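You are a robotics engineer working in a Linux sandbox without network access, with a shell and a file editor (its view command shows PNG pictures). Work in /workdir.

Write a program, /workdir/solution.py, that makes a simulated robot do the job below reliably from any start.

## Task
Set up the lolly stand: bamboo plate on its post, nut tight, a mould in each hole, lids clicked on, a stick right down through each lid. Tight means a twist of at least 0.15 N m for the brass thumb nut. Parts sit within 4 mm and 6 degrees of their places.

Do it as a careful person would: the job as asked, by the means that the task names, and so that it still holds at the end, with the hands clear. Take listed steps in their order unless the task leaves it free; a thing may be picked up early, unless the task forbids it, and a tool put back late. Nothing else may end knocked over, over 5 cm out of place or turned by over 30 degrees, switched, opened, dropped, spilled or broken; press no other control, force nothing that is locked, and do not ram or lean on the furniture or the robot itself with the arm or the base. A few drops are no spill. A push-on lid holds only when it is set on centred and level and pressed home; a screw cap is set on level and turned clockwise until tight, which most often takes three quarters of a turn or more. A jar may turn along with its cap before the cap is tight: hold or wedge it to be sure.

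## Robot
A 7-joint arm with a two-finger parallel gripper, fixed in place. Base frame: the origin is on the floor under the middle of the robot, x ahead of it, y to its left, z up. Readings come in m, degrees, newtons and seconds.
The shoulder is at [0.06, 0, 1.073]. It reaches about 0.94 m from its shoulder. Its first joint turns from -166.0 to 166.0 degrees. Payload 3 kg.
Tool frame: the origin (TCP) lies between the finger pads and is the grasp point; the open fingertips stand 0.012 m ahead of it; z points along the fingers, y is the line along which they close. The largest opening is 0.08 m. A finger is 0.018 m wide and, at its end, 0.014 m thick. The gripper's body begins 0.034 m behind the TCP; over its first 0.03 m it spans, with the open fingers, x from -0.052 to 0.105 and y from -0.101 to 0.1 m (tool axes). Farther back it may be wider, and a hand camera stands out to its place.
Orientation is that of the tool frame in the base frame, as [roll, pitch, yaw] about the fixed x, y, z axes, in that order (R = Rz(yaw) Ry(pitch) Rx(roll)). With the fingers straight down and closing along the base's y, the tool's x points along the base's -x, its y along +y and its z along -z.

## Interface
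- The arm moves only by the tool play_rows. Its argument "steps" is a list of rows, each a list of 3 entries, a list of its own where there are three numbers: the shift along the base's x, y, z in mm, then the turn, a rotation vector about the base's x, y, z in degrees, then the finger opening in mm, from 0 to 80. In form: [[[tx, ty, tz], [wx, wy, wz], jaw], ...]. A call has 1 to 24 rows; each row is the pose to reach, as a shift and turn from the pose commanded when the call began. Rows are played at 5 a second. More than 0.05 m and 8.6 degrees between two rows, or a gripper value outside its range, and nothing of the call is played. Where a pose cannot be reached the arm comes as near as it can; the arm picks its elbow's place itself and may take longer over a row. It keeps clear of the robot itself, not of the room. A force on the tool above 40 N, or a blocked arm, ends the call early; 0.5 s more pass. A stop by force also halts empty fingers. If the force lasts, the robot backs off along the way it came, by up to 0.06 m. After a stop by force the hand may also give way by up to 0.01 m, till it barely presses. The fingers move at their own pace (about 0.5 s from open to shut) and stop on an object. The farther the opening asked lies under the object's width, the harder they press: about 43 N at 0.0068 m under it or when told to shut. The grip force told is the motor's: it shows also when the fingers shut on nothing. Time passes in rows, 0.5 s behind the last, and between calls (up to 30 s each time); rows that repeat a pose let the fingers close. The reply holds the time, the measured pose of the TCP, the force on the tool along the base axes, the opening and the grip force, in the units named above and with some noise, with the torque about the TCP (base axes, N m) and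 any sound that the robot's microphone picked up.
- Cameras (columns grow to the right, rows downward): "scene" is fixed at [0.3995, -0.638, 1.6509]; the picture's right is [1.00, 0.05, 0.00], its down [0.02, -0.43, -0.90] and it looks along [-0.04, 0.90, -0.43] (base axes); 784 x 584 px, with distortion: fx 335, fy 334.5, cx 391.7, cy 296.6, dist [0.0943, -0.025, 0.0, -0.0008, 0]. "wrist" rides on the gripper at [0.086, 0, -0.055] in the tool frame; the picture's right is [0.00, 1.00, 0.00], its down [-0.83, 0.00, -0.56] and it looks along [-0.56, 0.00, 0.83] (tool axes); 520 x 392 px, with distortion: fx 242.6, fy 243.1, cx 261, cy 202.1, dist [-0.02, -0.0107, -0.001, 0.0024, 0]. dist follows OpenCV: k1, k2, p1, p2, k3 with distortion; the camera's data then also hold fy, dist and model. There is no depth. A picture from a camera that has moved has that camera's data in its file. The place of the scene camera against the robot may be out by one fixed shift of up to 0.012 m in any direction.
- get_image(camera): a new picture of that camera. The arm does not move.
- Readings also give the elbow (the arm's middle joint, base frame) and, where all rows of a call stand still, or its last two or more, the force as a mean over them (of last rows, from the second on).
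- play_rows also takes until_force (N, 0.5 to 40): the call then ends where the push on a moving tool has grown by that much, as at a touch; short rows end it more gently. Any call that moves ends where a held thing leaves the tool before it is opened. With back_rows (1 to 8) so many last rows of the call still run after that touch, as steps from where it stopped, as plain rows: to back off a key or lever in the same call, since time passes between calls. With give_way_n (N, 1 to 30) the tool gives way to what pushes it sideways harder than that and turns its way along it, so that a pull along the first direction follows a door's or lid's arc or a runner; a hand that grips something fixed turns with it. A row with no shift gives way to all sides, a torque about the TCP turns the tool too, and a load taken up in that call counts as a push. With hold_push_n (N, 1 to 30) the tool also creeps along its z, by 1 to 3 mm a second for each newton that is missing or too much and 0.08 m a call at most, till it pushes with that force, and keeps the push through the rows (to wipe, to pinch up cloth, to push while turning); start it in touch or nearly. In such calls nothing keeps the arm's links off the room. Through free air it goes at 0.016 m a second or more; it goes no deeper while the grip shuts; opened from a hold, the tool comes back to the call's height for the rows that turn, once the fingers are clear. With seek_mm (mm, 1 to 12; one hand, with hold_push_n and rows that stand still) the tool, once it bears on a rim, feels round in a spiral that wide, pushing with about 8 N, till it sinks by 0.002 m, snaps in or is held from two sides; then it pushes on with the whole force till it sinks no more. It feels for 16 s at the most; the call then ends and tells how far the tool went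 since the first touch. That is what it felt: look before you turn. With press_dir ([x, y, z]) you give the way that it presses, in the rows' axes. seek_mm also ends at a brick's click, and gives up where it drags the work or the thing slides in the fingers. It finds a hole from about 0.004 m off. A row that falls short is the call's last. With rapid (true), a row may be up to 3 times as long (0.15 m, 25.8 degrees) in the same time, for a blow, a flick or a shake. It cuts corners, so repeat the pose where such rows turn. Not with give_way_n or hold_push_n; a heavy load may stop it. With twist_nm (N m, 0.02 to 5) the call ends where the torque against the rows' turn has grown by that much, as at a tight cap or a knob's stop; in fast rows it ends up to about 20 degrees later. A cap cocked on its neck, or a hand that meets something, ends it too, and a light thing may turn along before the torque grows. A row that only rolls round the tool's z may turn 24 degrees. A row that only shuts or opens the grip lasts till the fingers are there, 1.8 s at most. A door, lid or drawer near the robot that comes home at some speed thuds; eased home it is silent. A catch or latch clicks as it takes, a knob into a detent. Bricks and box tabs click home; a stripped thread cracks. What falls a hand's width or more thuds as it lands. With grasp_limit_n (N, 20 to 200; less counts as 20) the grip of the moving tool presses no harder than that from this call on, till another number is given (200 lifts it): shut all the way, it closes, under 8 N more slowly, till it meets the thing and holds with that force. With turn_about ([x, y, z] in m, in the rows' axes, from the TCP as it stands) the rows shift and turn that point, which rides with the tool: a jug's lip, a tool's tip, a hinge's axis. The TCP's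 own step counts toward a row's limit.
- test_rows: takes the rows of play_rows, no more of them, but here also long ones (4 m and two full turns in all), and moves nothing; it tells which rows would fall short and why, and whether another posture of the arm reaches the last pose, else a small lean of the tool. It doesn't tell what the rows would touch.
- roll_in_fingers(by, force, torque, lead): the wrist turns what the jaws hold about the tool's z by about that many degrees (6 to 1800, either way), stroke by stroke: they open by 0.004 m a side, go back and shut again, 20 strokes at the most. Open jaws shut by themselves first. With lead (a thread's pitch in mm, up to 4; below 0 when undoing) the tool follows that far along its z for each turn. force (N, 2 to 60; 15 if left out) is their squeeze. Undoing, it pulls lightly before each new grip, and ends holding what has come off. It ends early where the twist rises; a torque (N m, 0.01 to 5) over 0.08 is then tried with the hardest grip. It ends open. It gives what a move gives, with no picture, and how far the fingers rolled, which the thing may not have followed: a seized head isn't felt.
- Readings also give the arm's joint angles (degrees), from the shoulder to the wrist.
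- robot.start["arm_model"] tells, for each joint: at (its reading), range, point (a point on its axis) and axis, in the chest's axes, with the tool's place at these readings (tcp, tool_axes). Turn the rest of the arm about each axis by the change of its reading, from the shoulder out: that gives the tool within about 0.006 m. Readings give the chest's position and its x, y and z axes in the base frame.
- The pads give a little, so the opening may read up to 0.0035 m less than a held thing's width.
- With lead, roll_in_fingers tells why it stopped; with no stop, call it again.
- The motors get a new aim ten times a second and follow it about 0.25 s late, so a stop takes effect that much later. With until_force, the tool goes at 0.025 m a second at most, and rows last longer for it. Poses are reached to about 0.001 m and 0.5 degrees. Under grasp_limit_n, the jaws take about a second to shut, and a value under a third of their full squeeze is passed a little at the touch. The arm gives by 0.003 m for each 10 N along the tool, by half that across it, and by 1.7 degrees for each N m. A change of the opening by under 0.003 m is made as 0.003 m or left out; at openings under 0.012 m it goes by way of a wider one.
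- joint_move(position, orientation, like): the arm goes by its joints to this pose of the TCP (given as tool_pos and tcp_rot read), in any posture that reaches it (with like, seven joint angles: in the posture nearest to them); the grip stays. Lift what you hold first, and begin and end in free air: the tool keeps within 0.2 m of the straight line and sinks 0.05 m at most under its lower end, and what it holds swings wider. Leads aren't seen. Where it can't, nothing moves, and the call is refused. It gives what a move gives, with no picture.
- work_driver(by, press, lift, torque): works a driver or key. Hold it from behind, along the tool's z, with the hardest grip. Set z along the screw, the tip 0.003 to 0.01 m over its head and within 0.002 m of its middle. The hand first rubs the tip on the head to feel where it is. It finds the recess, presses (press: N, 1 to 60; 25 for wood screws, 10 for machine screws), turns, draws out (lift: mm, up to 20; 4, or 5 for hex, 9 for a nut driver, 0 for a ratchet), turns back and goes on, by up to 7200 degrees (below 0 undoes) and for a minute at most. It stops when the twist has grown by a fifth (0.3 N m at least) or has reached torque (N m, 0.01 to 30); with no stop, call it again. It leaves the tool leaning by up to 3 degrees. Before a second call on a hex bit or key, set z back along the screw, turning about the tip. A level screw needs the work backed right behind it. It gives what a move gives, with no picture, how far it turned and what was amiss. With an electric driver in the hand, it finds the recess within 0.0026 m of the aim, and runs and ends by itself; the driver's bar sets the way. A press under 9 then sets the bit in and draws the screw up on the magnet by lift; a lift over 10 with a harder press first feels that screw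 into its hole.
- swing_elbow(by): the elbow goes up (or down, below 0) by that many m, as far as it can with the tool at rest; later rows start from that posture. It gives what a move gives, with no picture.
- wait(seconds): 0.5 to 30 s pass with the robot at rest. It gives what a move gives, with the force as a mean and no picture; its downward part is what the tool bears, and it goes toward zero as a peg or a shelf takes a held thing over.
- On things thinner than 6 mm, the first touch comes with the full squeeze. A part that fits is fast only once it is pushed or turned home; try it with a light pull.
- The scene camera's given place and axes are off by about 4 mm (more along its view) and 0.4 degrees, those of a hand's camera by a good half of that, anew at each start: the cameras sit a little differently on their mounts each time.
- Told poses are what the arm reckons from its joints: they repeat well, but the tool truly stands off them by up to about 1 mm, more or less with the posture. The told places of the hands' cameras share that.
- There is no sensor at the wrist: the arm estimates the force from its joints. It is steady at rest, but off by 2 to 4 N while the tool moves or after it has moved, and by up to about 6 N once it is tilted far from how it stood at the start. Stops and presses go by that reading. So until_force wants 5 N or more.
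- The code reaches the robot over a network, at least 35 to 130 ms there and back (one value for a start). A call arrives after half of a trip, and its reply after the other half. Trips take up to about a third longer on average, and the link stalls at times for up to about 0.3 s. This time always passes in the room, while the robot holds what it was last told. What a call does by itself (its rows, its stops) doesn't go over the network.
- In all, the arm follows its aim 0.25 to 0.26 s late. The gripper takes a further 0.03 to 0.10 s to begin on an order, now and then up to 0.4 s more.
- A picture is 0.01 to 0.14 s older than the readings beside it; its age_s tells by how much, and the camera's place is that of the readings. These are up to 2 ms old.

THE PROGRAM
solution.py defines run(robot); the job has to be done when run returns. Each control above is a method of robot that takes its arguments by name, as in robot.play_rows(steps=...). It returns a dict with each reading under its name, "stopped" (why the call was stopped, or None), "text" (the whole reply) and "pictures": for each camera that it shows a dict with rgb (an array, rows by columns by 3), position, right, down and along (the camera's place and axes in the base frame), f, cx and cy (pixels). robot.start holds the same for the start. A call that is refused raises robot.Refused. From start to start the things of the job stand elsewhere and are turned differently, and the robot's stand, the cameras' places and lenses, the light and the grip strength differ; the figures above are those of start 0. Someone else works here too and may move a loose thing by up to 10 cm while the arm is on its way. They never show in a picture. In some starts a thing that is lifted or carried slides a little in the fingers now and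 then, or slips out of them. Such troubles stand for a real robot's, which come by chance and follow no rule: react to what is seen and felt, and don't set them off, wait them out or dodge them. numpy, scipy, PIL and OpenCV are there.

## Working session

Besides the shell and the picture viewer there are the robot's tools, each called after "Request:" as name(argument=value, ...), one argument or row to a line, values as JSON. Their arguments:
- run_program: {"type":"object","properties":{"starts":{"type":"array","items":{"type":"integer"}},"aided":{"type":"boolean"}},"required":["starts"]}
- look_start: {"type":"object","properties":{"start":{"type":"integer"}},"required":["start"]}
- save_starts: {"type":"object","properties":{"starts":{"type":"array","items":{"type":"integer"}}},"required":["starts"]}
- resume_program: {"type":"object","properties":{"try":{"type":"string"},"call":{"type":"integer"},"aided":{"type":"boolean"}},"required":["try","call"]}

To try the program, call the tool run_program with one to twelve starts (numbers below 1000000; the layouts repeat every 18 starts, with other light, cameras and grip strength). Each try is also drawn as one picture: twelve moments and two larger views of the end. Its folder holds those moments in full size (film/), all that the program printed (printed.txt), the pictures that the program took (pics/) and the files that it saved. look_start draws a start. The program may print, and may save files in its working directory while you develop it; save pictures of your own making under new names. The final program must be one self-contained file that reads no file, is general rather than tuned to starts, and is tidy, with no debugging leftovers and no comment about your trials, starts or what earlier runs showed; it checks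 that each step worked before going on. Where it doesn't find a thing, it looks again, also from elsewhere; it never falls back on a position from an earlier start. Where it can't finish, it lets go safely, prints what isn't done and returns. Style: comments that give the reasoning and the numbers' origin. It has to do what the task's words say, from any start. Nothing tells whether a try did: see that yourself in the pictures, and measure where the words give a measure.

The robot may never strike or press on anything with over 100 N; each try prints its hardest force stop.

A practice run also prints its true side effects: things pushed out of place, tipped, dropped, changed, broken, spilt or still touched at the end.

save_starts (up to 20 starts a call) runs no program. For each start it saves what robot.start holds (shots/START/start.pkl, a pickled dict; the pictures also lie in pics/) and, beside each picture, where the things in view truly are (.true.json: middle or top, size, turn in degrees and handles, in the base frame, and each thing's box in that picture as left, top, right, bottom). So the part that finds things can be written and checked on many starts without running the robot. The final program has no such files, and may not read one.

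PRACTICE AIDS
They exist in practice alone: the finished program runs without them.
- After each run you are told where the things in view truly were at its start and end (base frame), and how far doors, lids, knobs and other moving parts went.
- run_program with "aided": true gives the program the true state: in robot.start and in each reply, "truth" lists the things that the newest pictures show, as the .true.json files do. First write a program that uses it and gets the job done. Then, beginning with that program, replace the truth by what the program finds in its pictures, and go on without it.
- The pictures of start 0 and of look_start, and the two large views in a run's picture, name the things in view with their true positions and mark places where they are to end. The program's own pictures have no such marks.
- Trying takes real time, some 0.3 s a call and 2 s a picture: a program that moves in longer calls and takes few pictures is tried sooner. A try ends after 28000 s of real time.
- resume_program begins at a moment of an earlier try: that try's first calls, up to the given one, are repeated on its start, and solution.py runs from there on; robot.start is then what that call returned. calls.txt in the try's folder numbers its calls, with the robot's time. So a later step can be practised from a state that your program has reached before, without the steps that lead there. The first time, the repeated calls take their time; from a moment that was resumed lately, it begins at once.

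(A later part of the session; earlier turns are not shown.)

```bash
cd /workdir && cat src/h_hand.py src/g_bench.py
```

```text
# ---------------------------------------------------------------------------- handling
class Handler:
    """Looks at things, picks them up, carries them and sets them down."""

    HOVER = 0.06            # from this height the camera sees a part whole and unhidden
    HEADROOM = 0.012
    CARRY = 0.035           # clears boards and saucers, which are not searched for
    GENTLY = 0.015          # a row's length with a load: 75 mm a second

    def __init__(self, robot):
        self.robot, self.arm, self.eye, self.bench = robot, Arm(robot), Eye(), Bench()
        self.held = None        # the part in the hand, posed in the tool frame
        self.width = None       # across which it is gripped
        self.origin = None      # the pose from which the held part was taken
        self.misreading = None  # what the camera made of the held part when its place was known
        self.failed = []        # poses of the hand at which a grip did not work

    @property
    def grasp(self):
        return Grasp(self.held.pose.inverse(), self.width)

    # ------------------------------------------------------------------------ moving
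    def outline(self, hand):
        """Points all over the hand and its load."""
        points = hand_points(round(self.arm.opening, 3) if self.held else self.arm.jaw)
        if self.held:
            low, high = self.held.shape.points.min(0), self.held.shape.points.max(0)
            points = np.vstack([points, self.held.pose(box(*zip(low, high), 0.012))])
        return hand(points)

    def lacking(self, hand):
        """How far the hand has to rise, or may sink, to pass all known things with its load."""
        points = self.outline(hand)
        return self.HEADROOM + max(
            (block.top - points[block.beside(points) < self.HEADROOM, 2].min(initial=np.inf)
             for block in self.bench.blocks()), default=-np.inf)

    def cleared(self, hand):
        return hand.raised(max(0, self.lacking(hand)))

    def cruising(self, hand):
        """The pose at its travelling height. The empty hand goes far, so it keeps glass-high."""
        floor = WORKTOP + (self.CARRY if self.held else GLASS_HEIGHT + self.HEADROOM)
        return hand.raised(max(floor - self.outline(hand)[:, 2].min(), self.lacking(hand)))

    def route(self, *stations):
        """A way up, through these stations and down: its heights summed up, and its corners."""
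        start, goal = self.arm.aim, stations[-1]
        way, top = [start], goal.p[2]
        for station in stations:
            way += self.arm.between(way[-1], station, 0.02)[:-1] + [station]
        needs = np.array([self.cruising(pose).p[2] for pose in way])
        needs = top + 0.008 * np.ceil((needs - top) / 0.008 - 0.1)      # few steps, not many
        needs = np.maximum(needs[:-1], needs[1:] if self.held else needs.max())
        levels = np.minimum(np.maximum.accumulate(needs), np.maximum.accumulate(needs[::-1])[::-1])
        levels = np.maximum(levels, min(start.p[2], top))
        corners = [start.at_height(levels[0])] if levels[0] > start.p[2] + 0.001 else []
        for pose, before, after in zip(way[1:], levels, levels[1:]):
            if before != after or pose in stations:
                corners += [pose.at_height(level) for level in dict.fromkeys((before, after))]
        if levels[-1] > top or (self.held and levels[-1] < top):
            corners.append(goal.at_height(levels[-1]))
        lengths = [apart(a.p, b.p) for a, b in zip(way, way[1:])]
        foot = self.outline(goal)[:, 2].min() - top - WORKTOP
        return np.dot(lengths, (levels + foot) ** 2), corners + [goal]

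    def travel(self, goal):
        """A load goes slowly and low, and rather round things on the near side than over them."""
        arm, routes = self.arm, [self.route(goal)]
        if self.held and apart(goal.p, arm.aim.p) > 0.1:
            routes += [self.route(via, goal) for via in map(goal.shifted, circle(0.08, 0, 12))
                       if arm.reaches(via) and arm.spare_reach(via) > arm.spare_reach(goal)]
        arm.move(*min(routes, key=lambda route: route[0])[1],
                 step=self.GENTLY if self.held else arm.ROW_SHIFT)

    def rise(self, height):
        self.arm.move(self.arm.aim.at_height(max(self.arm.aim.p[2], WORKTOP + height)))

    # ------------------------------------------------------------------------ looking
    def holds(self, width):
        """Whether the fingers stand at this width; the pads give by up to 3.5 mm."""
        return max(width - 0.004, 0.001) < self.arm.opening < width + 0.0015

    def notice_loss(self):
        lost = self.held is not None and not self.holds(self.width)
        if lost:
            self.held = None
        return lost

    def look(self):
        if self.notice_loss():
            raise Setback("the part has slipped out of the fingers")
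        picture = self.robot.get_image(camera="wrist")["pictures"]["wrist"]
        return View(self.eye, picture, self.arm.pose, self.arm.opening, self.held)

    def look_from(self, hand):
        self.travel(hand)
        if not self.held and hand.p[2] > WORKTOP + 0.22:    # a joint move may sink by 0.05
            self.arm.untwist()
        return self.look()

    def two_looks(self, hand, height):
        """Pictures from this height, back along the hand's axis, and from 7 cm beside that."""
        back = hand.shifted(hand.R[:, 2] * height / min(hand.R[2, 2], -0.7))
        side = 0.07 * unit(hand.R[:, 1] * [1, 1, 0])
        aside = max(back.shifted(side), back.shifted(-side), key=lambda pose: (
            min(self.arm.spare_reach(pose), 0.04), -apart(pose.p, self.arm.aim.p)))
        aside = max(aside, self.cruising(aside), key=lambda pose: pose.p[2])
        return [self.look_from(aside), self.look_from(self.cleared(back))]

    def measured(self, thing, views, motions=None, enough=FOUND):
        """The thing as these close pictures show it; without motions, however it may lie."""
        blocks = self.bench.blocks(but=thing)
        if motions is None:
            seen, motions = fit_stray([thing], views, blocks, search=14), ON_WORKTOP
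        else:
            seen = fit(thing, views, motions, blocks, search=14)
        if thing.kind == "lid" and not seen.fallen:
            seen = fit(slot_found(seen, views), views, motions, blocks, search=2)
        if seen.support < enough:
            raise Setback(f"the {thing.kind} is not where it should be")
        return seen

    def sighted(self, view):
        """The held part as this picture shows it. It can slide, but only along the pads."""
        thing, axes = replace(self.held, pose=view.hand @ self.held.pose), view.hand.R
        motions = freedom([0.003, 0.001, 0.003], [0.5] * 3, axes)
        if thing.kind != "plate":       # a small part's distance from the camera is ill seen
            motions = np.vstack([motions[1], np.r_[0.003 * thing.pose.R[:, 2], 0, 0, 0]])
        if thing.kind == "stick":
            swings = [np.cross(thing.pose.R[:, 2], axes[:, 1])]
            if self.origin.lean > 30:       # held by the pads' corners, it will rather swivel
                motions, swings = motions[:1], swings + [3 * axes[:, 1]]
            lever = thing.middle - view.hand(0.012 * UP)
            motions = np.vstack([motions, np.c_[np.cross(np.radians(swings), lever), swings]])
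        seen = fit(thing, [view], motions, search=14, in_hand=True)
        return view.hand.inverse() @ seen.pose if seen.support > FOUND else None

    def follow_load(self, view):
        """Takes note of a slide in the fingers. True if there was one."""
        seen, before = self.sighted(view), self.held.pose
        if seen is None or self.misreading is None:
            return False
        seen, rough = seen.shifted(-self.misreading), self.held.kind in ROUND
        slid = np.linalg.norm(seen.p - before.p) > 3 * (0.0012 if rough else 0.0004)  # the scatter
        if slid or not rough:
            self.held = replace(self.held, pose=seen)
        return slid

    # ------------------------------------------------------------------------ gripping
    def approach(self, thing, grasp):
        """Hovers over a loose part and measures it. Returns it, or None if the plan is void."""
        planned = thing.pose @ grasp.hand
        self.failed.append(planned)     # until it has worked
        usual = IN_RACK if thing.kind == "stick" else ON_WORKTOP
        unsure = thing.astray or thing.kind == "nut"    # from afar its two faces look alike
        seen = self.measured(thing, self.two_looks(planned, self.HOVER), None if unsure else usual)
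        self.bench.forget(thing)
        self.bench.loose.append(seen)
        if thing.kind in ROUND and unsure:      # its spin is arbitrary, so the planned one is kept
            spin = turn_between(thing.pose.R[:, 2], seen.pose.R[:, 2])
            seen = replace(seen, pose=Pose(seen.pose.p, spin @ thing.pose.R))
        hand = over_worktop(seen.pose @ grasp.hand, self.arm.jaw)
        if not hand.is_near(planned, 0.015, 12) or np.isinf(
                strain(self.arm, hand, self.arm.jaw, 0.0, self.bench.blocks(but=seen))):
            self.failed.pop()
            return None
        self.arm.move(hand.at_height(self.arm.aim.p[2]))
        return seen

    def drag(self, thing, grasp):
        """Presses lightly on a part with the shut fingertips and draws it along the worktop."""
        arm = self.arm
        arm.jaw = 0.0
        seen = self.approach(thing, grasp)
        if seen and arm.feel((seen.pose @ grasp.hand).raised(-0.010)):
            arm.play(arm.between(arm.aim, arm.aim.shifted(grasp.drag), 0.004),
                     hold_push_n=6, press_dir=[0, 0, -1])
            arm.aim = arm.pose
            raise Setback(f"the {thing.kind} had to be drawn clear first")

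    def pick(self, thing, grasp):
        """Grips a loose part. False if it lies otherwise than was planned for."""
        arm, bench = self.arm, self.bench
        arm.jaw = grasp.width + JAW_PLAY
        seen = self.approach(thing, grasp)
        if seen is None:
            return False
        self.close_on(seen, over_worktop(seen.pose @ grasp.hand, arm.jaw), grasp.width)
        self.failed.pop()
        bench.forget(seen)
        if thing.kind != "stick" and not seen.astray:
            bench.vacated.append(seen.middle)
        self.held, self.origin = Thing(thing.kind, arm.aim.inverse() @ seen.pose), seen.pose
        self.width, self.misreading = grasp.width, np.zeros(3)
        if thing.kind in ROUND:         # round edges mislead from so near
            sight = self.sighted(self.look())
            self.misreading = sight and sight.p - self.held.pose.p
        if seen.pose.lean < 45 and seen.elevation > 0.002:      # out of a slot or hole, endwise
            depth = RACK[2] if thing.kind == "stick" else DEPTH[thing.kind]
            arm.move(arm.aim.shifted(depth * seen.pose.R[:, 2]), step=self.GENTLY)
        return True

    def close_on(self, thing, hand, width):
        """Comes straight down to the grip by feel, and shuts the fingers."""
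        arm = self.arm
        flat = thing.kind == "stick" and thing.pose.lean > 60
        touched = arm.feel(hand.raised(0.002 * flat), force=8, step=0.005)
        if touched and arm.pose.p[2] > max(hand.p[2] + 0.003, flat * (thing.middle[2] + 0.016)):
            raise Setback(f"the hand met something on its way to the {thing.kind}")
        if flat:        # a lying stick is so thin that the fingertips have to touch what it lies on
            if not touched:
                arm.feel(hand.raised(-0.006), step=0.0015)
            arm.move(hand.at_height(arm.pose.p[2] + 0.0002))        # eases the pressure
        arm.set_jaw(0, gently=thing.kind in ROUND)      # a hard grip shoots a slipping one away
        if not self.holds(width):
            arm.set_jaw(width + JAW_PLAY)
            raise Setback(f"the fingers missed the {thing.kind}")

    def lower(self, target):
        """Lowers the held part by feel. Returns how far over the target it came to bear."""
        end = target @ self.grasp.hand
        self.arm.feel(end.raised(-0.007), step=0.004)
        if self.notice_loss():
            raise Setback("the part has slipped out of the fingers")
        return self.arm.pose.p[2] - end.p[2]

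    def release(self):
        self.held = None
        self.arm.set_jaw(self.width + JAW_PLAY)
        self.arm.move(self.arm.aim.raised(0.03), step=self.GENTLY)

    def free_places(self, thing):
        """Where a round part may be put down: the roomiest places at which others have stood.

        Each pose comes with its cost, and with that of a later grip on a part that lies along it.
        """
        blocks, places = self.bench.blocks(but=thing), []
        rooms = [(min(block.beside(p[None])[0] for block in blocks), p) for p in self.bench.vacated]
        rooms = sorted(rooms, key=lambda pair: -pair[0])[:4]
        for (room, p), heading in product(rooms, range(0, 360, 20)):
            if thing.kind in ROUND and room > 0.035:
                hand = Pose(np.r_[p[:2], WORKTOP + 0.02], hand_axes(heading, 50))
                later = strain(self.arm, hand, GRIP_WIDTH[thing.kind] + JAW_PLAY, 0.05, blocks)
                places.append((upright(*p[:2], 0, heading), 0.1 / room, min(later, 20)))
        return places

    def put_down(self):
        """Sets the held part on a free place of the worktop, or else back where it was."""
        part, last_resort = Thing(self.held.kind, self.origin, 1.0), (100.0, self.origin)
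        poses = resting_poses(self.free_places(part), part, self.grasp) + [last_resort]
        target = best_target(self.arm, self.grasp, poses, 0.03, self.bench.blocks(),
                             self.arm.aim)[1] or self.origin
        self.travel((target @ self.grasp.hand).raised(0.03))
        self.lower(target)
        part = replace(part, pose=target)
        self.bench.loose.append(part if target is self.origin else grounded(squared(part, 45)))
        self.release()
# ---------------------------------------------------------------------------- the bench
class Bench:
    """What is known to stand where."""

    RADIUS = 0.48           # the work area: what an arm covers from one place

    def __init__(self):
        self.centre = None
        self.stand = None       # its pose; what is fitted moves along with it
        self.fitted = {}        # (kind, place along the stand): yaw on the stand
        self.loose = []         # everything else
        self.vacated = []       # places from which parts were taken, and which are thus free
        self.first_views = None

    @property
    def missing(self):
        return [step for step in STEPS if step not in self.fitted]

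    def seated(self, kind, x=0.0, yaw=None):
        yaw = self.fitted.get((kind, x), 0.0) if yaw is None else yaw
        return Thing(kind, self.stand @ upright(x, 0, SEAT.get(kind, 0.0), yaw))

    def all_loose(self, kind):
        return [thing for thing in self.loose if thing.kind == kind]

    def blocks_on(self, stand):
        """The room that the fitted parts would take with the stand in this pose."""
        return [block for kind, x in self.fitted
                for block in Thing(kind, stand @ upright(x, 0, SEAT[kind])).blocks]

    def blocks(self, but=None):
        built = [self.seated(*key) for key in [("stand", 0.0), *self.fitted] if self.stand]
        return [b for thing in built + self.loose if not thing.is_same(but) for b in thing.blocks]

    def forget(self, thing):
        self.loose = [other for other in self.loose if not other.is_same(thing)]

    def locate_stand(self, views):
        """Finds the stand by its dark foot, and keeps to the same end for its x axis."""
        poses = [self.stand] if self.stand else []
        poses += guesses(STANDING["stand"], views, self.centre, self.RADIUS, 4)
        things = [fit(Thing("stand", pose), views, ON_WORKTOP, self.blocks_on(pose), search=5)
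                  for pose in poses]
        best = surest(things)[0]
        if best.support < FOUND:
            raise Setback("the stand is not to be seen")
        swing = best.pose.yaw - self.stand.yaw if self.stand else 0
        self.stand = best.pose @ upright(yaw=wrap(swing, 180) - swing)

    def standing(self, kind, known, views):
        """All that may be an upright thing of this kind, where such were before or elsewhere."""
        blocks = self.blocks()
        if kind == "stick":     # hard to see from straight above, so little support is demanded
            slots = [rack.pose @ upright(x, 0, RACK_FLOOR, 90)
                     for rack in self.all_loose("rack") for x in RACK_SLOTS]
            return [surest([fit(Thing(kind, slot @ turned([lean, 0, 0])), views, IN_RACK, blocks,
                                search=4) for lean in (0, -6, 6)])[0] for slot in slots]
        things = [fit(t, views, ON_WORKTOP, blocks, search=3) for t in known if not t.astray]
        return plausible(things + find(STANDING[kind], views, self.centre, self.RADIUS, blocks),
                         blocks)

    def strays(self, kind, known, views):
        """All that may be a fallen part of this kind: in two views, but not in the first ones."""
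        blocks = self.blocks()
        things = [fit_stray([t], views, blocks, search=4) for t in known if t.astray]
        area = self.centre, self.RADIUS, blocks
        if kind in ("nut", "lid"):
            things += stray_discs(kind, views, *area)
        elif kind == "mould":
            things += stray_moulds(views, self.first_views, *area)
        elif kind == "stick":       # the strips beside the plate's holes look just like sticks
            things += [stick for stick in stray_sticks(views, *area)
                       if clearance(stick.middle[None], self.seated("plate").blocks) > 0.008]
        things = plausible(things, blocks)
        for x in HOLES:
            if kind == "mould" and (kind, x) not in self.fitted:
                things += wedged_moulds(self.seated(kind, x), views, blocks)
        return [t for t in things if t.astray
                and sum(support(t, [view], blocks) > FOUND / 2 for view in views) > 1
                and support(t, self.first_views, blocks, presumed=0.5) < 0.6 * t.support]

    def review(self, views):
        """Strikes off the fitted moulds and lids that have been knocked askew since."""
        plate = self.seated("plate")
        plate = fit(plate, views, ON_WORKTOP, self.blocks(but=plate), search=4)
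        if ("plate", 0.0) not in self.fitted or plate.support < SURE:
            return
        self.stand = plate.pose.at_height(WORKTOP)      # the plate has some play on the post
        for x in HOLES:
            for kind in [kind for kind in ("lid", "mould") if (kind, x) in self.fitted][:1]:
                part = self.seated(kind, x)
                seen = fit(part, views, ANYHOW, self.blocks(but=part))
                # A lid is 0.05 over the plate, so this is 4 of the 6 degrees that are allowed.
                if seen.support > SURE and apart(seen.top, part.top) > 0.0035:
                    del self.fitted[kind, x]

    def update(self, views, held):
        """Finds everything anew; parts of the kind that is needed next also where they fell."""
        self.locate_stand(views)
        before, self.loose = self.loose, []
        self.review(views)
        needed = ["nut"] + [kind for kind, _ in self.missing[:1]] if self.first_views else []
        used = [kind for kind, _ in self.fitted] + ([held.kind] if held else [])
        for kind in ("plate", "rack", "lid", "nut", "mould", "stick", "glass"):
            wanted = SHAPES[kind].count - used.count(kind)
            if wanted:
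                known = [thing for thing in before if thing.kind == kind]
                things = surest(self.standing(kind, known, views), wanted)
                if kind in needed:
                    things = surest(things + self.strays(kind, known, views), wanted + 2)
                self.loose += things
        self.first_views = self.first_views or views
```

```bash
cd /workdir && cat src/a_base.py src/b_arm.py
```

```text
"""Sets up the lolly stand: plate, nut, four moulds, four lids, four sticks.

All measuring is done with the wrist camera, whose mounting is first calibrated on the
plate. Every part goes through the same cycle: look, plan a grasp that also suits the
placing, look again from close by, grip, measure the part in the hand, measure its place,
lower it by feel, and check the result. A cycle that fails begins again with a fresh look.

Lengths are in metres and angles in degrees unless a name says otherwise.
"""
from collections import Counter
from contextlib import suppress
from dataclasses import dataclass, replace
from functools import cached_property, lru_cache, partial
from itertools import product, takewhile

import cv2
import numpy as np
from scipy import ndimage
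from scipy.spatial import cKDTree
from scipy.spatial.transform import Rotation

# ---------------------------------------------------------------------------- the kit
# Measured sizes of the parts. A part's frame has its origin in the middle of its foot,
# z up its axis and x along its length (plate, stand), slot (lid) or width (stick).
WORKTOP = 0.900                          # standard height of a kitchen worktop
BASE = (0.244, 0.072, 0.010)             # the stand's dark foot
POST_WIDTH, SHOULDER, STUD_TOP = 0.022, 0.046, 0.067
PLATE = (0.240, 0.054, 0.008)
HOLES, HOLE_RADIUS = (-0.093, -0.042, 0.042, 0.093), 0.0182
NUT_RADIUS, NUT_HEIGHT = 0.0135, 0.015
PITCH, THREAD = 0.001, 0.006             # M6, and the length over which the nut runs on it
MOULD_RADIUS, MOULD_HEIGHT, MOULD_FLOOR = 0.0175, 0.078, 0.004
LID_RADIUS, LID_HEIGHT, LID_OVERLAP = 0.021, 0.022, 0.008
STICK = (0.010, 0.003, 0.125)
RACK, RACK_FLOOR, RACK_SLOTS = (0.139, 0.027, 0.027), 0.004, (-0.054, -0.018, 0.018, 0.054)
GLASS_RADIUS, GLASS_HEIGHT = 0.036, 0.109                # a tumbler, to be kept clear of

# Height of each part's foot over the stand's foot, once it is home.
SEAT = {"plate": SHOULDER, "nut": SHOULDER + PLATE[2], "mould": BASE[2],
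        "lid": BASE[2] + MOULD_HEIGHT - LID_OVERLAP, "stick": BASE[2] + MOULD_FLOOR}
GRIP_WIDTH = {"plate": PLATE[1], "nut": 2 * NUT_RADIUS, "mould": 2 * MOULD_RADIUS,
              "lid": 2 * LID_RADIUS, "stick": STICK[1]}
ROUND = ("nut", "mould", "lid")
STEPS = [("plate", 0.0), ("nut", 0.0), *product(("mould", "lid", "stick"), HOLES)]
UP = np.array([0.0, 0.0, 1.0])


class Setback(Exception):
    """A step did not work; it may be tried again after a fresh look."""


# ---------------------------------------------------------------------------- geometry
def turn(vector):
    """Rotation matrix of a rotation vector in degrees."""
    return cv2.Rodrigues(np.radians(np.asarray(vector, float)))[0]


def turn_vector(matrix):
    return Rotation.from_matrix(matrix).as_rotvec(degrees=True)


def turn_between(a, b):
    """The least rotation that takes the unit vector a to b."""
    axis = np.cross(a, b)
    return turn(unit(axis) * np.degrees(np.arctan2(np.linalg.norm(axis), np.dot(a, b))))


def unit(v):
    return v / np.maximum(np.linalg.norm(v, axis=-1, keepdims=True), 1e-12)


def wrap(angle, period=360.0):
    return (angle + period / 2) % period - period / 2


def bearing(v):
    return np.degrees(np.arctan2(v[1], v[0]))


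def apart(a, b):
    """Distance of two points as seen from above."""
    return np.hypot(a[0] - b[0], a[1] - b[1])


@dataclass(eq=False)
class Pose:
    p: np.ndarray
    R: np.ndarray

    def __matmul__(self, other):
        return Pose(self.p + self.R @ other.p, self.R @ other.R)

    def __call__(self, points):
        return np.asarray(points) @ self.R.T + self.p

    def inverse(self):
        return Pose(-self.R.T @ self.p, self.R.T)

    def shifted(self, by):
        return Pose(self.p + by, self.R)

    def raised(self, by):
        return self.shifted(by * UP)

    def at_height(self, z):
        return self.raised(z - self.p[2])

    def is_near(self, other, distance, angle):
        return (np.linalg.norm(self.p - other.p) < distance
                and np.trace(self.R @ other.R.T) > 1 + 2 * np.cos(np.radians(angle)))

    @property
    def yaw(self):
        return bearing(self.R[:, 0])

    @property
    def lean(self):
        return np.degrees(np.arccos(np.clip(self.R[2, 2], -1, 1)))


def upright(x=0.0, y=0.0, z=0.0, yaw=0.0):
    return Pose(np.array([x, y, z], float), turn([0, 0, yaw]))


def turned(vector):
    return Pose(np.zeros(3), turn(vector))


def hand_axes(heading, tilt=0.0):
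    """Fingers down, the camera facing along heading; a positive tilt raises the camera."""
    return turn([0, 0, heading]) @ turn([0, 180 + tilt, 0])


def circle(radius, z, count=36):
    a = np.arange(count) * 2 * np.pi / count
    return np.c_[radius * np.cos(a), radius * np.sin(a), np.full(count, z)]


def box(x, y, z, step=np.inf):
    """Points on a box with these ranges, at most step apart (its corners by default)."""
    axes = [np.linspace(lo, hi, 2 + int(abs(hi - lo) / step)) for lo, hi in (x, y, z)]
    points = np.stack(np.meshgrid(*axes), -1).reshape(-1, 3)
    return points[((points == points.min(0)) | (points == points.max(0))).any(1)]


def slab(size):
    return box((-size[0] / 2, size[0] / 2), (-size[1] / 2, size[1] / 2), (0, size[2]))


# ---------------------------------------------------------------------------- the arm
class Arm:
    """Absolute moves on top of play_rows, whose rows count from the commanded pose."""

    ROW_SHIFT, ROW_TURN, ROW_ROLL = 0.045, 8.0, 22.0        # a little inside the row limits
    MAX_ROWS = 22               # so a call turns by under 180 degrees, where vectors wrap
    REACH_MARGIN = 0.008        # at full stretch the elbow may lock the wrong way
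    FOLDED = 0.19               # the elbow's stop keeps the wrist nearly this far from the shoulder

    def __init__(self, robot):
        self.robot = robot
        self.reading = robot.start
        self.aim = self.pose
        self.jaw = min(0.08, self.opening)
        self.sounds = ""
        self.barred = []        # slanting poses that the wrist has failed to reach
        model = robot.start["arm_model"]
        points, tcp = np.array(model["point"]), np.array(model["tcp"])
        self.shoulder = points[1] + robot.start["chest position"]
        self.stretch = sum(np.linalg.norm(points[3] - points[i]) for i in (1, 5))
        self.hand_length = np.dot(tcp - points[5], model["axis"][6])
        self.wrist_offset = np.linalg.norm(np.cross(tcp - points[5], model["axis"][6]))
        self.roll_range = model["range"][6]

    @property
    def pose(self):
        axes = Rotation.from_euler("xyz", self.reading["tcp_rot"], degrees=True).as_matrix()
        return Pose(np.array(self.reading["tool_pos"]), axes)

    @property
    def opening(self):
        return self.reading["opening"]

    def note(self, reading, aim):
        """Takes in the reply to a move towards aim. Returns why it stopped early, or None."""
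        self.reading = reading
        self.aim = self.pose if reading["stopped"] else aim
        self.sounds += "".join(s for s in reading["text"].splitlines() if s.startswith("heard"))
        return reading["stopped"]

    def wrist(self, pose):
        """The wrist's centre: it lies beside the tool's axis, on the shoulder's side."""
        z = pose.R[:, 2]
        behind = pose.p - self.hand_length * z
        out = behind - self.shoulder
        return behind - self.wrist_offset * unit(out - z * np.dot(out, z))

    def spare_reach(self, pose):
        return self.stretch - np.linalg.norm(self.wrist(pose) - self.shoulder)

    def split(self, pose):
        """A pose's heading, wound the way the last joint allows, and its lean as a vector.

        With the fingers down that joint reads the bearing of the tool less its heading.
        """
        lean = turn_between(-UP, pose.R[:, 2])
        heading = bearing(-(lean.T @ pose.R)[:, 0])
        middle = bearing(pose.p - self.shoulder) - np.mean(self.roll_range)
        return middle + wrap(heading - middle), turn([0, 0, -heading]) @ turn_vector(lean)

    def spare_roll(self, pose):
        """How far the last joint would stand from its nearer limit."""
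        inward = pose.R.T @ (self.wrist(pose) - pose.p)
        low, high = self.roll_range
        return (high - low) / 2 - abs(wrap(-bearing(inward) - (low + high) / 2))

    def reaches(self, pose):
        return (self.REACH_MARGIN < self.spare_reach(pose) < self.stretch - self.FOLDED
                and self.spare_roll(pose) > 12
                and not any(pose.is_near(other, 0.12, 25) for other in self.barred))

    def drawn_in(self, pose):
        """The pose, moved level towards the shoulder till the arm can stretch to it."""
        while self.spare_reach(pose) < self.REACH_MARGIN / 2:
            pose = pose.shifted(0.001 * unit((self.shoulder - pose.p) * [1, 1, 0]))
        return pose

    def between(self, start, end, step):
        """Rows on the straight line from start to end, turning the way the wrist can."""
        (h0, lean0), (h1, lean1) = self.split(start), self.split(end)
        angle = np.hypot(h1 - h0, np.linalg.norm(lean1 - lean0))
        count = 1 + int(max(np.linalg.norm(end.p - start.p) / step, angle / self.ROW_TURN))
        while True:
            poses = [Pose(start.p + t * (end.p - start.p),
                          turn([0, 0, h0 + t * (h1 - h0)]) @ turn(lean0 + t * (lean1 - lean0))
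                          @ hand_axes(0)) for t in np.linspace(0, 1, count + 1)]
            if all(np.linalg.norm(turn_vector(b.R @ a.R.T)) <= self.ROW_TURN
                   for a, b in zip(poses, poses[1:])):
                return poses[1:]
            count += 1

    def rows(self, poses):
        return [[(1000 * (q.p - self.aim.p)).tolist(), turn_vector(q.R @ self.aim.R.T).tolist(),
                 1000 * self.jaw] for q in poses]

    def play(self, poses, **options):
        """Plays poses as rows. Returns why the arm stopped early, or None."""
        for first in range(0, len(poses), self.MAX_ROWS):
            part = poses[first:first + self.MAX_ROWS]
            stopped = self.note(self.robot.play_rows(steps=self.rows(part), **options), part[-1])
            if stopped:
                return stopped
            if "out of reach" in self.reading["text"]:
                self.aim = self.pose
                self.barred += [pose for pose in poses[-1:] if pose.lean < 155]
                raise Setback("the arm fell short of its aim")
        return None

    def move(self, *stations, step=ROW_SHIFT):
        """Moves through free air and makes sure that the tool arrived."""
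        for _ in range(3):
            poses = []
            for start, end in zip((self.aim,) + stations, stations):
                poses += self.between(start, end, step) + [end]     # a repeat keeps corners sharp
            stopped = self.play([self.drawn_in(pose) for pose in poses])
            if stopped:
                raise Setback(f"a move ended early ({stopped})")
            miss = self.pose.p - self.aim.p
            if np.linalg.norm(miss) < 0.0015:
                self.aim = self.aim.shifted(0.3 * miss)     # keeps small errors from adding up
                return
            self.aim, stations = self.pose, stations[-1:]
        raise Setback("the arm does not settle on its aim")

    def roll(self, angle, step=ROW_ROLL, **options):
        """Turns the tool clockwise about its own axis. Returns why it stopped early, or None."""
        count = int(np.ceil(abs(angle) / step))
        for first in range(0, count, self.MAX_ROWS):
            turns = np.outer(1 + np.arange(min(count - first, self.MAX_ROWS)),
                             self.aim.R[:, 2] * angle / count)
            rows = [[[0, 0, 0], vector.tolist(), 1000 * self.jaw] for vector in turns]
            stopped = self.note(self.robot.play_rows(steps=rows, **options),
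                                Pose(self.aim.p, turn(turns[-1]) @ self.aim.R))
            if stopped:
                return stopped
        return None

    def untwist(self):
        """With the upper arm upright, joints one and three can wind up against each other."""
        angles, pose = list(self.reading["joint angles"]), self.pose
        if abs(angles[2]) > 50:
            angles[0], angles[2], angles[4] = bearing(pose.p - self.shoulder), 0, 0
            angles[6] = angles[0] - self.split(pose)[0]
            with suppress(self.robot.Refused):
                self.note(self.robot.joint_move(
                    position=self.reading["tool_pos"], orientation=self.reading["tcp_rot"],
                    like=[float(angle) for angle in angles]), pose)

    def feel(self, end, force=6.0, step=0.003):
        """Moves straight to end, or till the push has grown by force. True at a touch."""
        start = self.aim
        stopped = self.play(self.between(start, end, step), until_force=force)
        if stopped:
            # After a touch the commanded pose lies on the line, as far as the tool got.
            way = unit(end.p - start.p)
            self.aim = Pose(start.p + way * np.dot(self.pose.p - start.p, way), end.R)
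        return bool(stopped)

    def set_jaw(self, opening, gently=False):
        """Opens or shuts the fingers, which may begin up to 0.5 s late."""
        self.jaw = float(np.clip(opening, 0, 0.08))
        self.play([self.aim] * 3, grasp_limit_n=20 if gently else 200)      # the least, or none


# ---------------------------------------------------------------------------- clearance
@dataclass(eq=False)
class Block:
    """An upright obstacle: a rectangle of these half sizes, grown by radius, up to top."""
    pose: Pose
    top: float
    radius: float = 0.0
    half: tuple = (0.0, 0.0)

    @property
    def corners(self):
        x, y = np.add(self.half, self.radius)
        return self.pose(box((-x, x), (-y, y), (0, self.top - self.pose.p[2])))

    def beside(self, points):
        """The points' distances from the block as seen from above."""
        flat = np.abs((points - self.pose.p) @ self.pose.R[:, :2]) - self.half
        return np.linalg.norm(np.maximum(flat, 0), axis=1) - self.radius

    def distance(self, points):
        """The hand comes from above, so here the room under the block counts as taken too."""
        side, over = self.beside(points), points[:, 2] - self.top
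        return np.where((side > 0) & (over > 0), np.hypot(side, over), np.maximum(side, over))

    def contains(self, points, margin=0.0):
        return (self.distance(points) <= margin) & (points[:, 2] > self.pose.p[2] - margin)


def finger(opening, side, step=np.inf):
    """A finger in the tool frame: 14 mm thick at its end, twice that at its root."""
    points = box((-0.0095, 0.0095), (0, 0.014), (-0.034, 0.012), step)
    points[:, 1] = side * (opening / 2 + points[:, 1] * (1 + (0.012 - points[:, 2]) / 0.046))
    return points


@lru_cache(maxsize=None)
def hand_points(opening):
    """The hand's surface in the tool frame, after its data sheet and its look."""
    return np.vstack([
        finger(opening, 1, 0.006), finger(opening, -1, 0.006),
        box((-0.023, 0.023), (-0.102, 0.102), (-0.060, -0.034), 0.010),     # body, lower part
        box((-0.033, 0.033), (-0.104, 0.104), (-0.130, -0.060), 0.016),     # body, upper part
        box((0.033, 0.096), (-0.020, 0.020), (-0.095, -0.049), 0.012),      # camera and strut
        box((0.096, 0.112), (-0.020, 0.020), (-0.095, -0.065), 0.012),      # camera's back
        box((-0.055, -0.033), (-0.030, 0.030), (-0.100, -0.048), 0.012),    # box at the back
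        box((-0.050, 0.050), (-0.080, 0.080), (-0.260, -0.130), 0.030)])    # last link


WRIST_POINTS = 0.07 * unit(box((-1, 1), (-1, 1), (-1, 1), 0.6))     # a ball round its centre


def clearance(points, blocks):
    """Least distance of the points from the blocks; what is over 0.03 m is all the same."""
    least = 0.03
    for block in blocks:
        low = points[points[:, 2] < block.top + max(least, 0)]
        if len(low):
            least = min(least, block.distance(low).min())
    return least
```

```bash
cd /workdir && cat src/g_plan.py src/d_things.py src/x_drop.py src/x_log.py
```

```text
# ---------------------------------------------------------------------------- planning
JAW_PLAY = 0.010            # the open fingers pass a part by 5 mm on each side
TIP_GAP = 0.0018            # the fingertips keep this far over the worktop
RIM = {"plate": PLATE[2], "nut": 0.010, "lid": 0.006}       # how high the flat parts are gripped
# How far a part sinks, from where its foot passes the top of what takes it, to its seat.
DEPTH = {"plate": STUD_TOP - SEAT["plate"], "nut": STUD_TOP - SEAT["nut"],
         "mould": SEAT["nut"] - SEAT["mould"], "lid": LID_OVERLAP,
         "stick": SEAT["lid"] + LID_HEIGHT - SEAT["stick"]}


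@dataclass(eq=False)
class Grasp:
    hand: Pose              # in the frame of the part
    width: float
    cost: float = 0.0
    drag: np.ndarray = None     # if set, the part is only pressed on and drawn this far


def over_worktop(hand, jaw):
    """The pose, raised if need be so that the fingertips keep off the worktop."""
    tips = hand(np.vstack([finger(jaw, side) for side in (1, -1)]))
    return hand.raised(max(0, WORKTOP + TIP_GAP - tips[:, 2].min()))


def grip_places(thing):
    """Where on a part the fingers may close, each place with its cost."""
    if thing.kind == "plate":
        return [(abs(x) / 0.03, (x, 0, RIM["plate"])) for x in np.linspace(-0.06, 0.06, 9)]
    if thing.kind in RIM:
        return [(0.0, (0, 0, RIM[thing.kind]))]
    ends = (0.010, 0.025, 0.040, 0.055) if thing.fallen else (0.0085,)
    return [(end / 0.01, (0, 0, thing.shape.height - end)) for end in ends]


def grasps(thing):
    """The ways to hold a part; the fingers always close square to its axis."""
    width, headings, tilts, back = GRIP_WIDTH[thing.kind], (0, 180), range(-30, 51, 10), 0.0
    if thing.kind in RIM:       # the fingertips must not reach past its foot
        back = 0.012 + TIP_GAP - (0.006 if thing.fallen else RIM[thing.kind])
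    elif thing.fallen:      # held near the fingertips, it leaves the hand more room to turn
        back = 0.005
    if thing.fallen:
        tilts = range(-180, 180, 10 if thing.kind == "mould" else 5)
    if thing.kind in ROUND and abs(wrap(thing.pose.lean, 180)) < 20:
        headings = range(0, 360, 20 if thing.fallen else 10)
    elif thing.kind in ROUND:       # banking lifts one end of the hand over what is near
        headings = [side + bank for side in headings for bank in range(-20, 21, 10)]
    elif thing.kind == "stick" and abs(thing.pose.R[2, 1]) > 0.1:       # it lies on its flat
        width, headings = STICK[0], (90, 270)
    for (cost, place), heading, tilt in product(grip_places(thing), headings, tilts):
        hand = thing.pose @ Pose(np.array(place), hand_axes(heading, tilt)) @ upright(z=-back)
        slant = 180 - hand.lean
        if slant < 62:
            # A slanting finger holds a low part by one corner only, so there slant costs more.
            cost += slant / (15 if thing.shape.height > 0.05 else 6) + 10 * abs(hand.R[2, 1])
            yield Grasp(thing.pose.inverse() @ over_worktop(hand, width + JAW_PLAY), width, cost)


def resting_poses(places, thing, grasp):
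    """The (cost, pose) pairs for putting down a part that was gripped as it lay.

    Close to the worktop the hand can turn by little over 90 degrees, so a part that is upside
    down is first set on its side. It settles by itself from well under its tipping angle.
    """
    goal, pairs = 90 if thing.pose.lean > 105 else 0, []
    for tilt in range(-45, 76, 5):
        part = Thing(thing.kind, Pose(np.zeros(3), hand_axes(0, tilt) @ grasp.hand.R.T))
        miss = wrap(part.pose.lean, 90)
        lean = round(part.pose.lean - miss)
        pose = grounded(part).pose.shifted(-part.middle * [1, 1, 0])
        pose = upright(yaw=-bearing(pose.R[:, 2])) @ pose
        lowest = (pose @ grasp.hand)(hand_points(grasp.width))[:, 2].min()
        if (abs(miss) <= {"nut": 16, "lid": 3 if lean else 21}.get(thing.kind, 5)
                and lean < thing.pose.lean + 45 and lowest > WORKTOP):
            pairs += [(cost + abs(miss) / 2 + 40 * (lean > goal) + later * (lean == 90),
                       place @ pose) for place, cost, later in places]
    return pairs


def strain(arm, hand, jaw, lift, blocks):
    """What it costs to bring the hand straight down by lift to this pose; inf if it can't be."""
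    if not (arm.reaches(hand) and arm.reaches(hand.raised(lift))):
        return np.inf
    points = np.vstack([hand(hand_points(jaw)), arm.wrist(hand) + WRIST_POINTS])
    gap = clearance(points, [block for block in blocks if apart(block.pose.p, hand.p) < 0.35])
    if gap < 0.001 or points[:, 2].min() < WORKTOP:
        return np.inf
    return ((max(0, 0.014 - gap) / 0.004) ** 2
            + (max(0, 0.040 - arm.spare_reach(hand.raised(lift + 0.04))) / 0.015) ** 2
            + max(0, 35 - arm.spare_roll(hand)) / 15)


def best_target(arm, grasp, targets, lift, blocks, start):
    """Of the (cost, pose) pairs that a part may be put at, the easiest for a hand from start."""
    best = np.inf, None
    swings = [(cost + abs(arm.split(pose @ grasp.hand)[0] - arm.split(start)[0]) / 300, pose)
              for cost, pose in targets]
    for cost, pose in sorted(swings, key=lambda pair: pair[0]):
        if cost < best[0]:
            cost += strain(arm, pose @ grasp.hand, grasp.width + JAW_PLAY, lift, blocks)
            best = min(best, (cost, pose), key=lambda pair: pair[0])
    return best


def best_grasp(arm, thing, targets_of, lift, blocks, failed):
    """The cost and grasp by which the thing gets to one of its targets most easily."""
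    picks, best = [], (np.inf, None)
    for grasp in grasps(thing):
        hand = thing.pose @ grasp.hand
        repeats = sum(hand.is_near(other, 0.02, 20) for other in failed)
        picks.append((grasp.cost + 5 * repeats
                      + abs(arm.split(hand)[0] - arm.split(arm.aim)[0]) / 300
                      + strain(arm, hand, grasp.width + JAW_PLAY, 0.05, blocks), grasp))
    for cost, grasp in sorted(picks, key=lambda pair: pair[0]):
        if cost >= best[0] - 0.5:       # nothing much better can follow
            break
        cost += best_target(arm, grasp, targets_of(grasp), lift, blocks, thing.pose @ grasp.hand)[0]
        best = min(best, (cost, grasp), key=lambda pair: pair[0])
    return best


def best_drag(arm, thing, blocks, failed):
    """The cost and way to draw a part out of a tight spot under the shut fingertips."""
    def crowding(point):        # the wide hand is hindered by high things, and far out by its reach
        near = sum((b.top - WORKTOP) * np.exp(-b.beside(point[None])[0] / 0.05) for b in blocks)
        return near + max(0, apart(point, arm.shoulder) - arm.stretch) / 4

    body, length = thing.body, thing.shape.height
    room, shifts = min(clearance(body, blocks), 0.004) - 0.003, circle(0.06, 0, 12)
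    if thing.kind == "mould":       # sideways it would roll from under the fingers
        shifts = np.outer([-0.06, 0.06], unit(thing.pose.R[:, 2] * [1, 1, 0]))
    spots = [np.r_[thing.pose(UP * z)[:2], body[:, 2].max()]    # a mould tapers over 27 mm
             for z in ((0.03, length - 0.02) if length > 0.05 else (length / 2,))]
    ways = [(crowding(thing.middle + shift) / crowding(thing.middle), shift) for shift in shifts
            if all(clearance(body + part * shift, blocks) > room for part in (0.3, 0.6, 1))]
    best = np.inf, None
    for tilt, bank, heading, spot in product((0, -20, 25, -35, 40, 50), (0, -15, 15),
                                             range(0, 360, 20), spots):
        hand = (Pose(spot, hand_axes(heading, tilt)) @ turned([bank, 0, 0])
                @ upright(0.009 * np.sign(tilt), 0, -0.012))
        cost = (abs(tilt) / 10 + abs(bank) / 3 + strain(arm, hand, 0.0, 0.05, blocks) / 2
                + 5 * sum(hand.is_near(other, 0.02, 20) for other in failed))
        for share, shift in ways:
            total = cost + 30 * share - 1000 * np.dot(spot - thing.middle, shift)   # pull, not push
            if share < 1 and total < best[0]:
                total += strain(arm, hand.shifted(shift), 0.0, 0.05, blocks) / 2
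                grasp = Grasp(thing.pose.inverse() @ hand, 0.0, drag=shift)
                best = min(best, (total, grasp), key=lambda pair: pair[0])
    return best
# ---------------------------------------------------------------------------- the things
@dataclass(eq=False)
class Contour:
    """A convex outline. Inside there is more of the tint (sign 1), less (-1) or either (0).

    It is that of a "solid", of a flat mark on the "top" or "bottom", or the upper edge of an
    "outer" or "inner" wall, which is sharp only where the wall faces away from the camera.
    """
    points: np.ndarray
    tint: str
    sign: int = 1
    role: str = "solid"


@dataclass(eq=False)
class Shape:
    contours: list
    height: float
    blocks: list            # (top, radius, half sizes) of the room it takes when upright
    count: int = 1

    @property
    def solids(self):
        return [c for c in self.contours if c.role in ("solid", "outer")]

    @cached_property
    def points(self):
        return np.vstack([c.points for c in self.contours])


def lathed(*profile):
    return np.vstack([circle(radius, z) for radius, z in profile])


def face(length, width, z):
    return np.array([[x * length / 2, y * width / 2, z] for x in (-1, 1) for y in (-1, 1)])


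def block_of(size):
    return size[2], 0.0, (size[0] / 2, size[1] / 2)


# The outlines are those that the camera sees, with the parts' rounded edges taken off.
SHAPES = {
    "stand": Shape([Contour(np.vstack([face(*BASE[:2], z) for z in (0.003, 0.0087)]), "dark")],
                   STUD_TOP, [block_of(BASE), block_of((POST_WIDTH, POST_WIDTH, SHOULDER)),
                              (STUD_TOP, 0.006)]),
    "plate": Shape([Contour(face(*PLATE), "straw", 1, "outer")]
                   + [Contour(circle(HOLE_RADIUS, PLATE[2]) + [x, 0, 0], "straw", -1, "inner")
                      for x in HOLES], PLATE[2], [block_of(PLATE)]),
    "nut": Shape([Contour(lathed((0.0131, 0.005), (0.0131, 0.0135), (0.0115, NUT_HEIGHT)), "brass"),
                  Contour(lathed((0.0105, 0), (0.0105, 0.005)), "brass"),
                  Contour(circle(0.0033, 0), "dark", 1, "bottom"),
                  Contour(circle(0.0033, NUT_HEIGHT), "dark", 1, "top")],
                 NUT_HEIGHT, [(NUT_HEIGHT, NUT_RADIUS)]),
    "mould": Shape([Contour(lathed((0.0138, 0), (0.0172, 0.027), (0.0174, 0.0774)), "dark", 0),
                    Contour(circle(0.0153, 0.0785), "dark", 1, "top")],
                   MOULD_HEIGHT, [(MOULD_HEIGHT, MOULD_RADIUS)], 4),
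    "lid": Shape([Contour(lathed((0.0203, 0), (0.0203, 0.012)), "teal"),
                  Contour(lathed((0.010, 0.012), (0.0096, LID_HEIGHT)), "teal"),
                  Contour(circle(0.0178, 0), "dark", 1, "bottom"),
                  Contour(face(0.0146, 0.0074, 0.0225), "dark", 0, "top")],
                 LID_HEIGHT, [(0.013, LID_RADIUS), (LID_HEIGHT, 0.010)], 4),
    "stick": Shape([Contour(np.vstack([face(width, STICK[1], z) for width, z in (
        (0.005, 0), (STICK[0], 0.004), (STICK[0], STICK[2] - 0.004), (0.005, STICK[2]))]),
        "straw")], STICK[2], [block_of(STICK)], 4),
    "rack": Shape([Contour(slab(RACK), "brown")], RACK[2], [block_of(RACK)]),
    "glass": Shape([Contour(circle(GLASS_RADIUS, GLASS_HEIGHT), "dark", 0, "top")],
                   GLASS_HEIGHT, [(GLASS_HEIGHT, GLASS_RADIUS)], 4),      # all likely ones count
}


@dataclass(eq=False)
class Thing:
    kind: str
    pose: Pose
    support: float = 0.0        # the share of its outline that was last found in the pictures

    @property
    def shape(self):
        return SHAPES[self.kind]

    @property
    def middle(self):
        return self.pose(UP * self.shape.height / 2)

    @property
    def top(self):
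        return self.pose(UP * self.shape.height)

    @property
    def body(self):
        return self.pose(self.shape.points)

    @property
    def fallen(self):
        return self.pose.lean > (12 if self.kind == "stick" else 6)     # sticks loll in the rack

    @property
    def elevation(self):
        return self.body[:, 2].min() - WORKTOP

    @property
    def astray(self):
        """Whether it is anything but upright on the worktop or in the rack."""
        return self.fallen or self.pose.p[2] > WORKTOP + RACK_FLOOR + 0.001

    @property
    def reversed(self):
        """The thing in the same place, but end for end."""
        return replace(self, pose=self.pose @ Pose(self.shape.height * UP, turn([0, 180, 0])))

    def is_same(self, other):
        return (other is not None and other.kind == self.kind
                and np.linalg.norm(other.middle - self.middle) < 0.008)

    @property
    def blocks(self):
        if not self.fallen:
            return [Block(self.pose, self.pose.p[2] + top, *size)
                    for top, *size in self.shape.blocks]
        # A thing that leans or lies is covered by a row of posts along its axis.
        radius = np.linalg.norm(self.shape.points[:, :2], axis=1).max()
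        spine = self.pose(np.outer(np.linspace(0, self.shape.height, 12), UP))
        return [Block(upright(*p).raised(-radius), p[2] + radius, radius) for p in spine]
# practice: lets go of each part once, at a random moment of its way to the seat
_rng = np.random.default_rng(int(_time.time()))
_KINDS = ('nut', 'mould', 'lid', 'stick')
_state = dict(job=None, left=None, done=set())
_insert = Job.bring
def _ins(s, kind, x):
    _state['job'] = s
    if kind in _KINDS and (kind, x) not in _state['done']:
        _state['done'].add((kind, x)); _state['left'] = int(_rng.integers(2, 50)) if _rng.random() < dict(nut=.5, mould=.3, lid=.5, stick=.7)[kind] else None
    try: return _insert(s, kind, x)
    finally: _state['left'] = None
Job.bring = _ins
_play = Arm.play
def _pl(a, poses, **o):
    n = _state['left']
    if n is None or o: 
        _state['left'] = None
        return _play(a, poses, **o)
    if n >= len(poses):
        _state['left'] = n - len(poses); return _play(a, poses)
    _state['left'] = None
    part = (poses + poses[-1:] * 2)[:min(n + 2, 23)]; rows = a.rows(part)
    for r in rows[n:]: r[2] = 1000 * _state['job'].grasp.width + 6
    a.note(a.robot.play_rows(steps=rows), part[-1]); _play(a, [a.aim] * 3)
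    print('   ! DROP', _state['job'].held.kind, 'row', n, 'of', len(poses))
    return 'the held thing left the tool'
Arm.play = _pl
Job.ATTEMPTS = 6
# ---------------------------------------------------------------------------- practice log
import json as _json, sys as _sys, traceback as _tb, pickle as _pickle, time as _time
np.set_printoptions(suppress=True, precision=1, linewidth=200)
_NAMES={'lolly stand':'stand','bamboo plate':'plate','brass thumb nut':'nut','lolly mould':'mould','slotted lid':'lid','lolly stick':'stick','drinking glass':'glass'}
class Logged:
    def __init__(s, robot):
        s.r = robot; s.start = robot.start; s.Refused = robot.Refused; s.last = robot.start; s.log = []; s.n = 0; s.truth = []
        s.calls = open('rows.txt', 'w', buffering=1)
    def __getattr__(s, name):
        def call(**k):
            r = getattr(s.r, name)(**k); s.n += 1
            st = _tb.extract_stack()
            where = '>'.join(f.name for f in st[:-1] if f.filename == st[-1].filename and f.name not in ('run', '<listcomp>', 'look', 'play', '<module>', 'assemble', 'mount', 'wrapped', 'look_from'))
            if name == 'get_image':
                s.log.append(dict(tag=where, n=s.n, truth=r.get('truth', []), tool_pos=s.last['tool_pos'], tcp_rot=s.last['tcp_rot'], opening=s.last['opening']))
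                _json.dump(s.log, open('log.json', 'w'))
                print(s.n, 'PIC', len(s.log) - 1, where, file=s.calls)
            elif 'tool_pos' in r:
                s.last = r
                print(s.n, name[:4], where, {a: b for a, b in k.items() if a != 'steps'}, len(k.get('steps', [])), r['time_s'], r['tool_pos'], r['tcp_rot'], r['ft_force'], r['moment'][2], r['opening'], r['joint angles'],
                      (r['stopped'] or '')[:75], [l for l in r['text'].splitlines() if l.startswith('heard')], file=s.calls)
            else:
                print(s.n, name, where, r['text'][:300], file=s.calls)
            return r
        return call
def _err(job, t, back=2):
    T = [x for e in job.robot.log[-back:] for x in e['truth'] if _NAMES.get(x['name']) == t.kind]
    if not T: return ''
    x = min(T[::-1], key=lambda x: np.linalg.norm(t.middle - x['centre']))
    return 'ERR %s yaw %.1f tilt %d' % (1000 * (t.middle - x['centre']), wrap(t.pose.yaw - x['yaw'], 180) if t.kind in ('stand', 'plate', 'lid', 'stick') else 0, x['tilt'])
def _spy(cls, name, say):
    inner = getattr(cls, name)
    def wrapped(self, *a, **k):
        r = inner(self, *a, **k)
        print('%d/%d' % (self.robot.n, len(self.robot.log) - 1), name, say(self, r, *a))
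        return r
    setattr(cls, name, wrapped)
_fit = fit; _last = []
def fit(*a, **k):
    r = _fit(*a, **k); _last[:] = [r]; return r
def _plain(t): return t and (t.kind, t.pose.p, t.pose.R, t.support)
def _dump(s):
    b = s.bench
    _pickle.dump(dict(mount=(s.eye.mount.p, s.eye.mount.R), centre=b.centre, stand=b.stand and (b.stand.p, b.stand.R), fitted=dict(b.fitted), loose=[_plain(t) for t in b.loose], vacated=list(b.vacated), held=_plain(s.held), n=s.robot.n, pic=len(s.robot.log) - 1), open('states.pkl', 'ab'))
    return ''
_look = Handler.look
def look(s):
    v = _look(s); _dump(s); return v
Handler.look = look
_spy(Job, 'calibrate', lambda s, r, p: '%s %.2f %s %s' % (r, _last[0].support, 1000 * s.eye.mount.p, _err(s, _last[0])))
_spy(Job, 'survey', lambda s, r, *a: ' '.join('%s%s %.2f' % (t.kind[:3], ('F%.0f@%.0f' % (t.pose.lean, 1000 * t.elevation)) * bool(t.astray), t.support) for t in s.bench.loose))
_spy(Job, 'choose', lambda s, r, kind, *a: '%s%s %s head %.0f lean %s at %s %s' % (kind, ' F%.0f' % r[0].pose.lean * bool(r[0].astray), np.int32(1000 * r[0].middle), s.arm.split(r[0].pose @ r[1].hand)[0], np.int32(s.arm.split(r[0].pose @ r[1].hand)[1].round()), np.int32(1000 * r[1].hand.p[2]), 'direct' if r[2] else 'MOVE' if r[1].drag is None else 'DRAG %s' % np.int32(1000 * r[1].drag)))
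_spy(Handler, 'measured', lambda s, r, t, *a: '%s %.2f moved %s %.1f lean %.1f %s' % (t.kind, r.support, 1000 * (r.middle - t.middle), wrap(r.pose.yaw - t.pose.yaw), r.pose.lean, _err(s, r)))
_spy(Handler, 'sighted', lambda s, r, v: '%.2f %s open %.1f' % (_last[0].support, r and 1000 * (r.p - s.held.pose.p), 1000 * s.arm.opening))
_spy(Handler, 'follow_load', lambda s, r, v: '%s %s' % ('SLID' * bool(r), _err(s, Thing(s.held.kind, v.hand @ s.held.pose), 1)))
_spy(Handler, 'lower', lambda s, r, *a: '%s %.1f %s' % (s.held.kind, 1000 * r, s.arm.reading['ft_force']))
_spy(Job, 'reseat', lambda s, r, *a: 'RESEAT')
_spy(Job, 'push_lid', lambda s, r, *a: s.arm.sounds)
_spy(Job, 'press', lambda s, r, *a: 'PRESS')
_spy(Job, 'secure', lambda s, r, *a: 'DONE True %s t=%.0f cpu=%.0f' % (a, s.arm.reading['time_s'], _time.process_time()))
_spy(Handler, 'put_down', lambda s, r: 'PUT lean %.0f hand %s' % (s.bench.loose[-1].pose.lean, s.arm.split(s.arm.aim)[1]))
_spy(Handler, 'close_on', lambda s, r, t, h, w: 'dz %.1f open %.1f' % (1000 * (s.arm.pose.p - h.p)[2], 1000 * s.arm.opening))
_init = Setback.__init__
def _noted(self, *a):
    _init(self, *a); print('   !', a[0], _last and '(last fit %s %.2f)' % (_last[0].kind, _last[0].support))
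Setback.__init__ = _noted
_run = run
def run(robot):
    out = _sys.stdout; _sys.stdout = open('out.txt', 'w', buffering=1)
    try: _run(Logged(robot))
    except Exception: print(_tb.format_exc())
    _sys.stdout = out; print(open('out.txt').read()[-60:])
```

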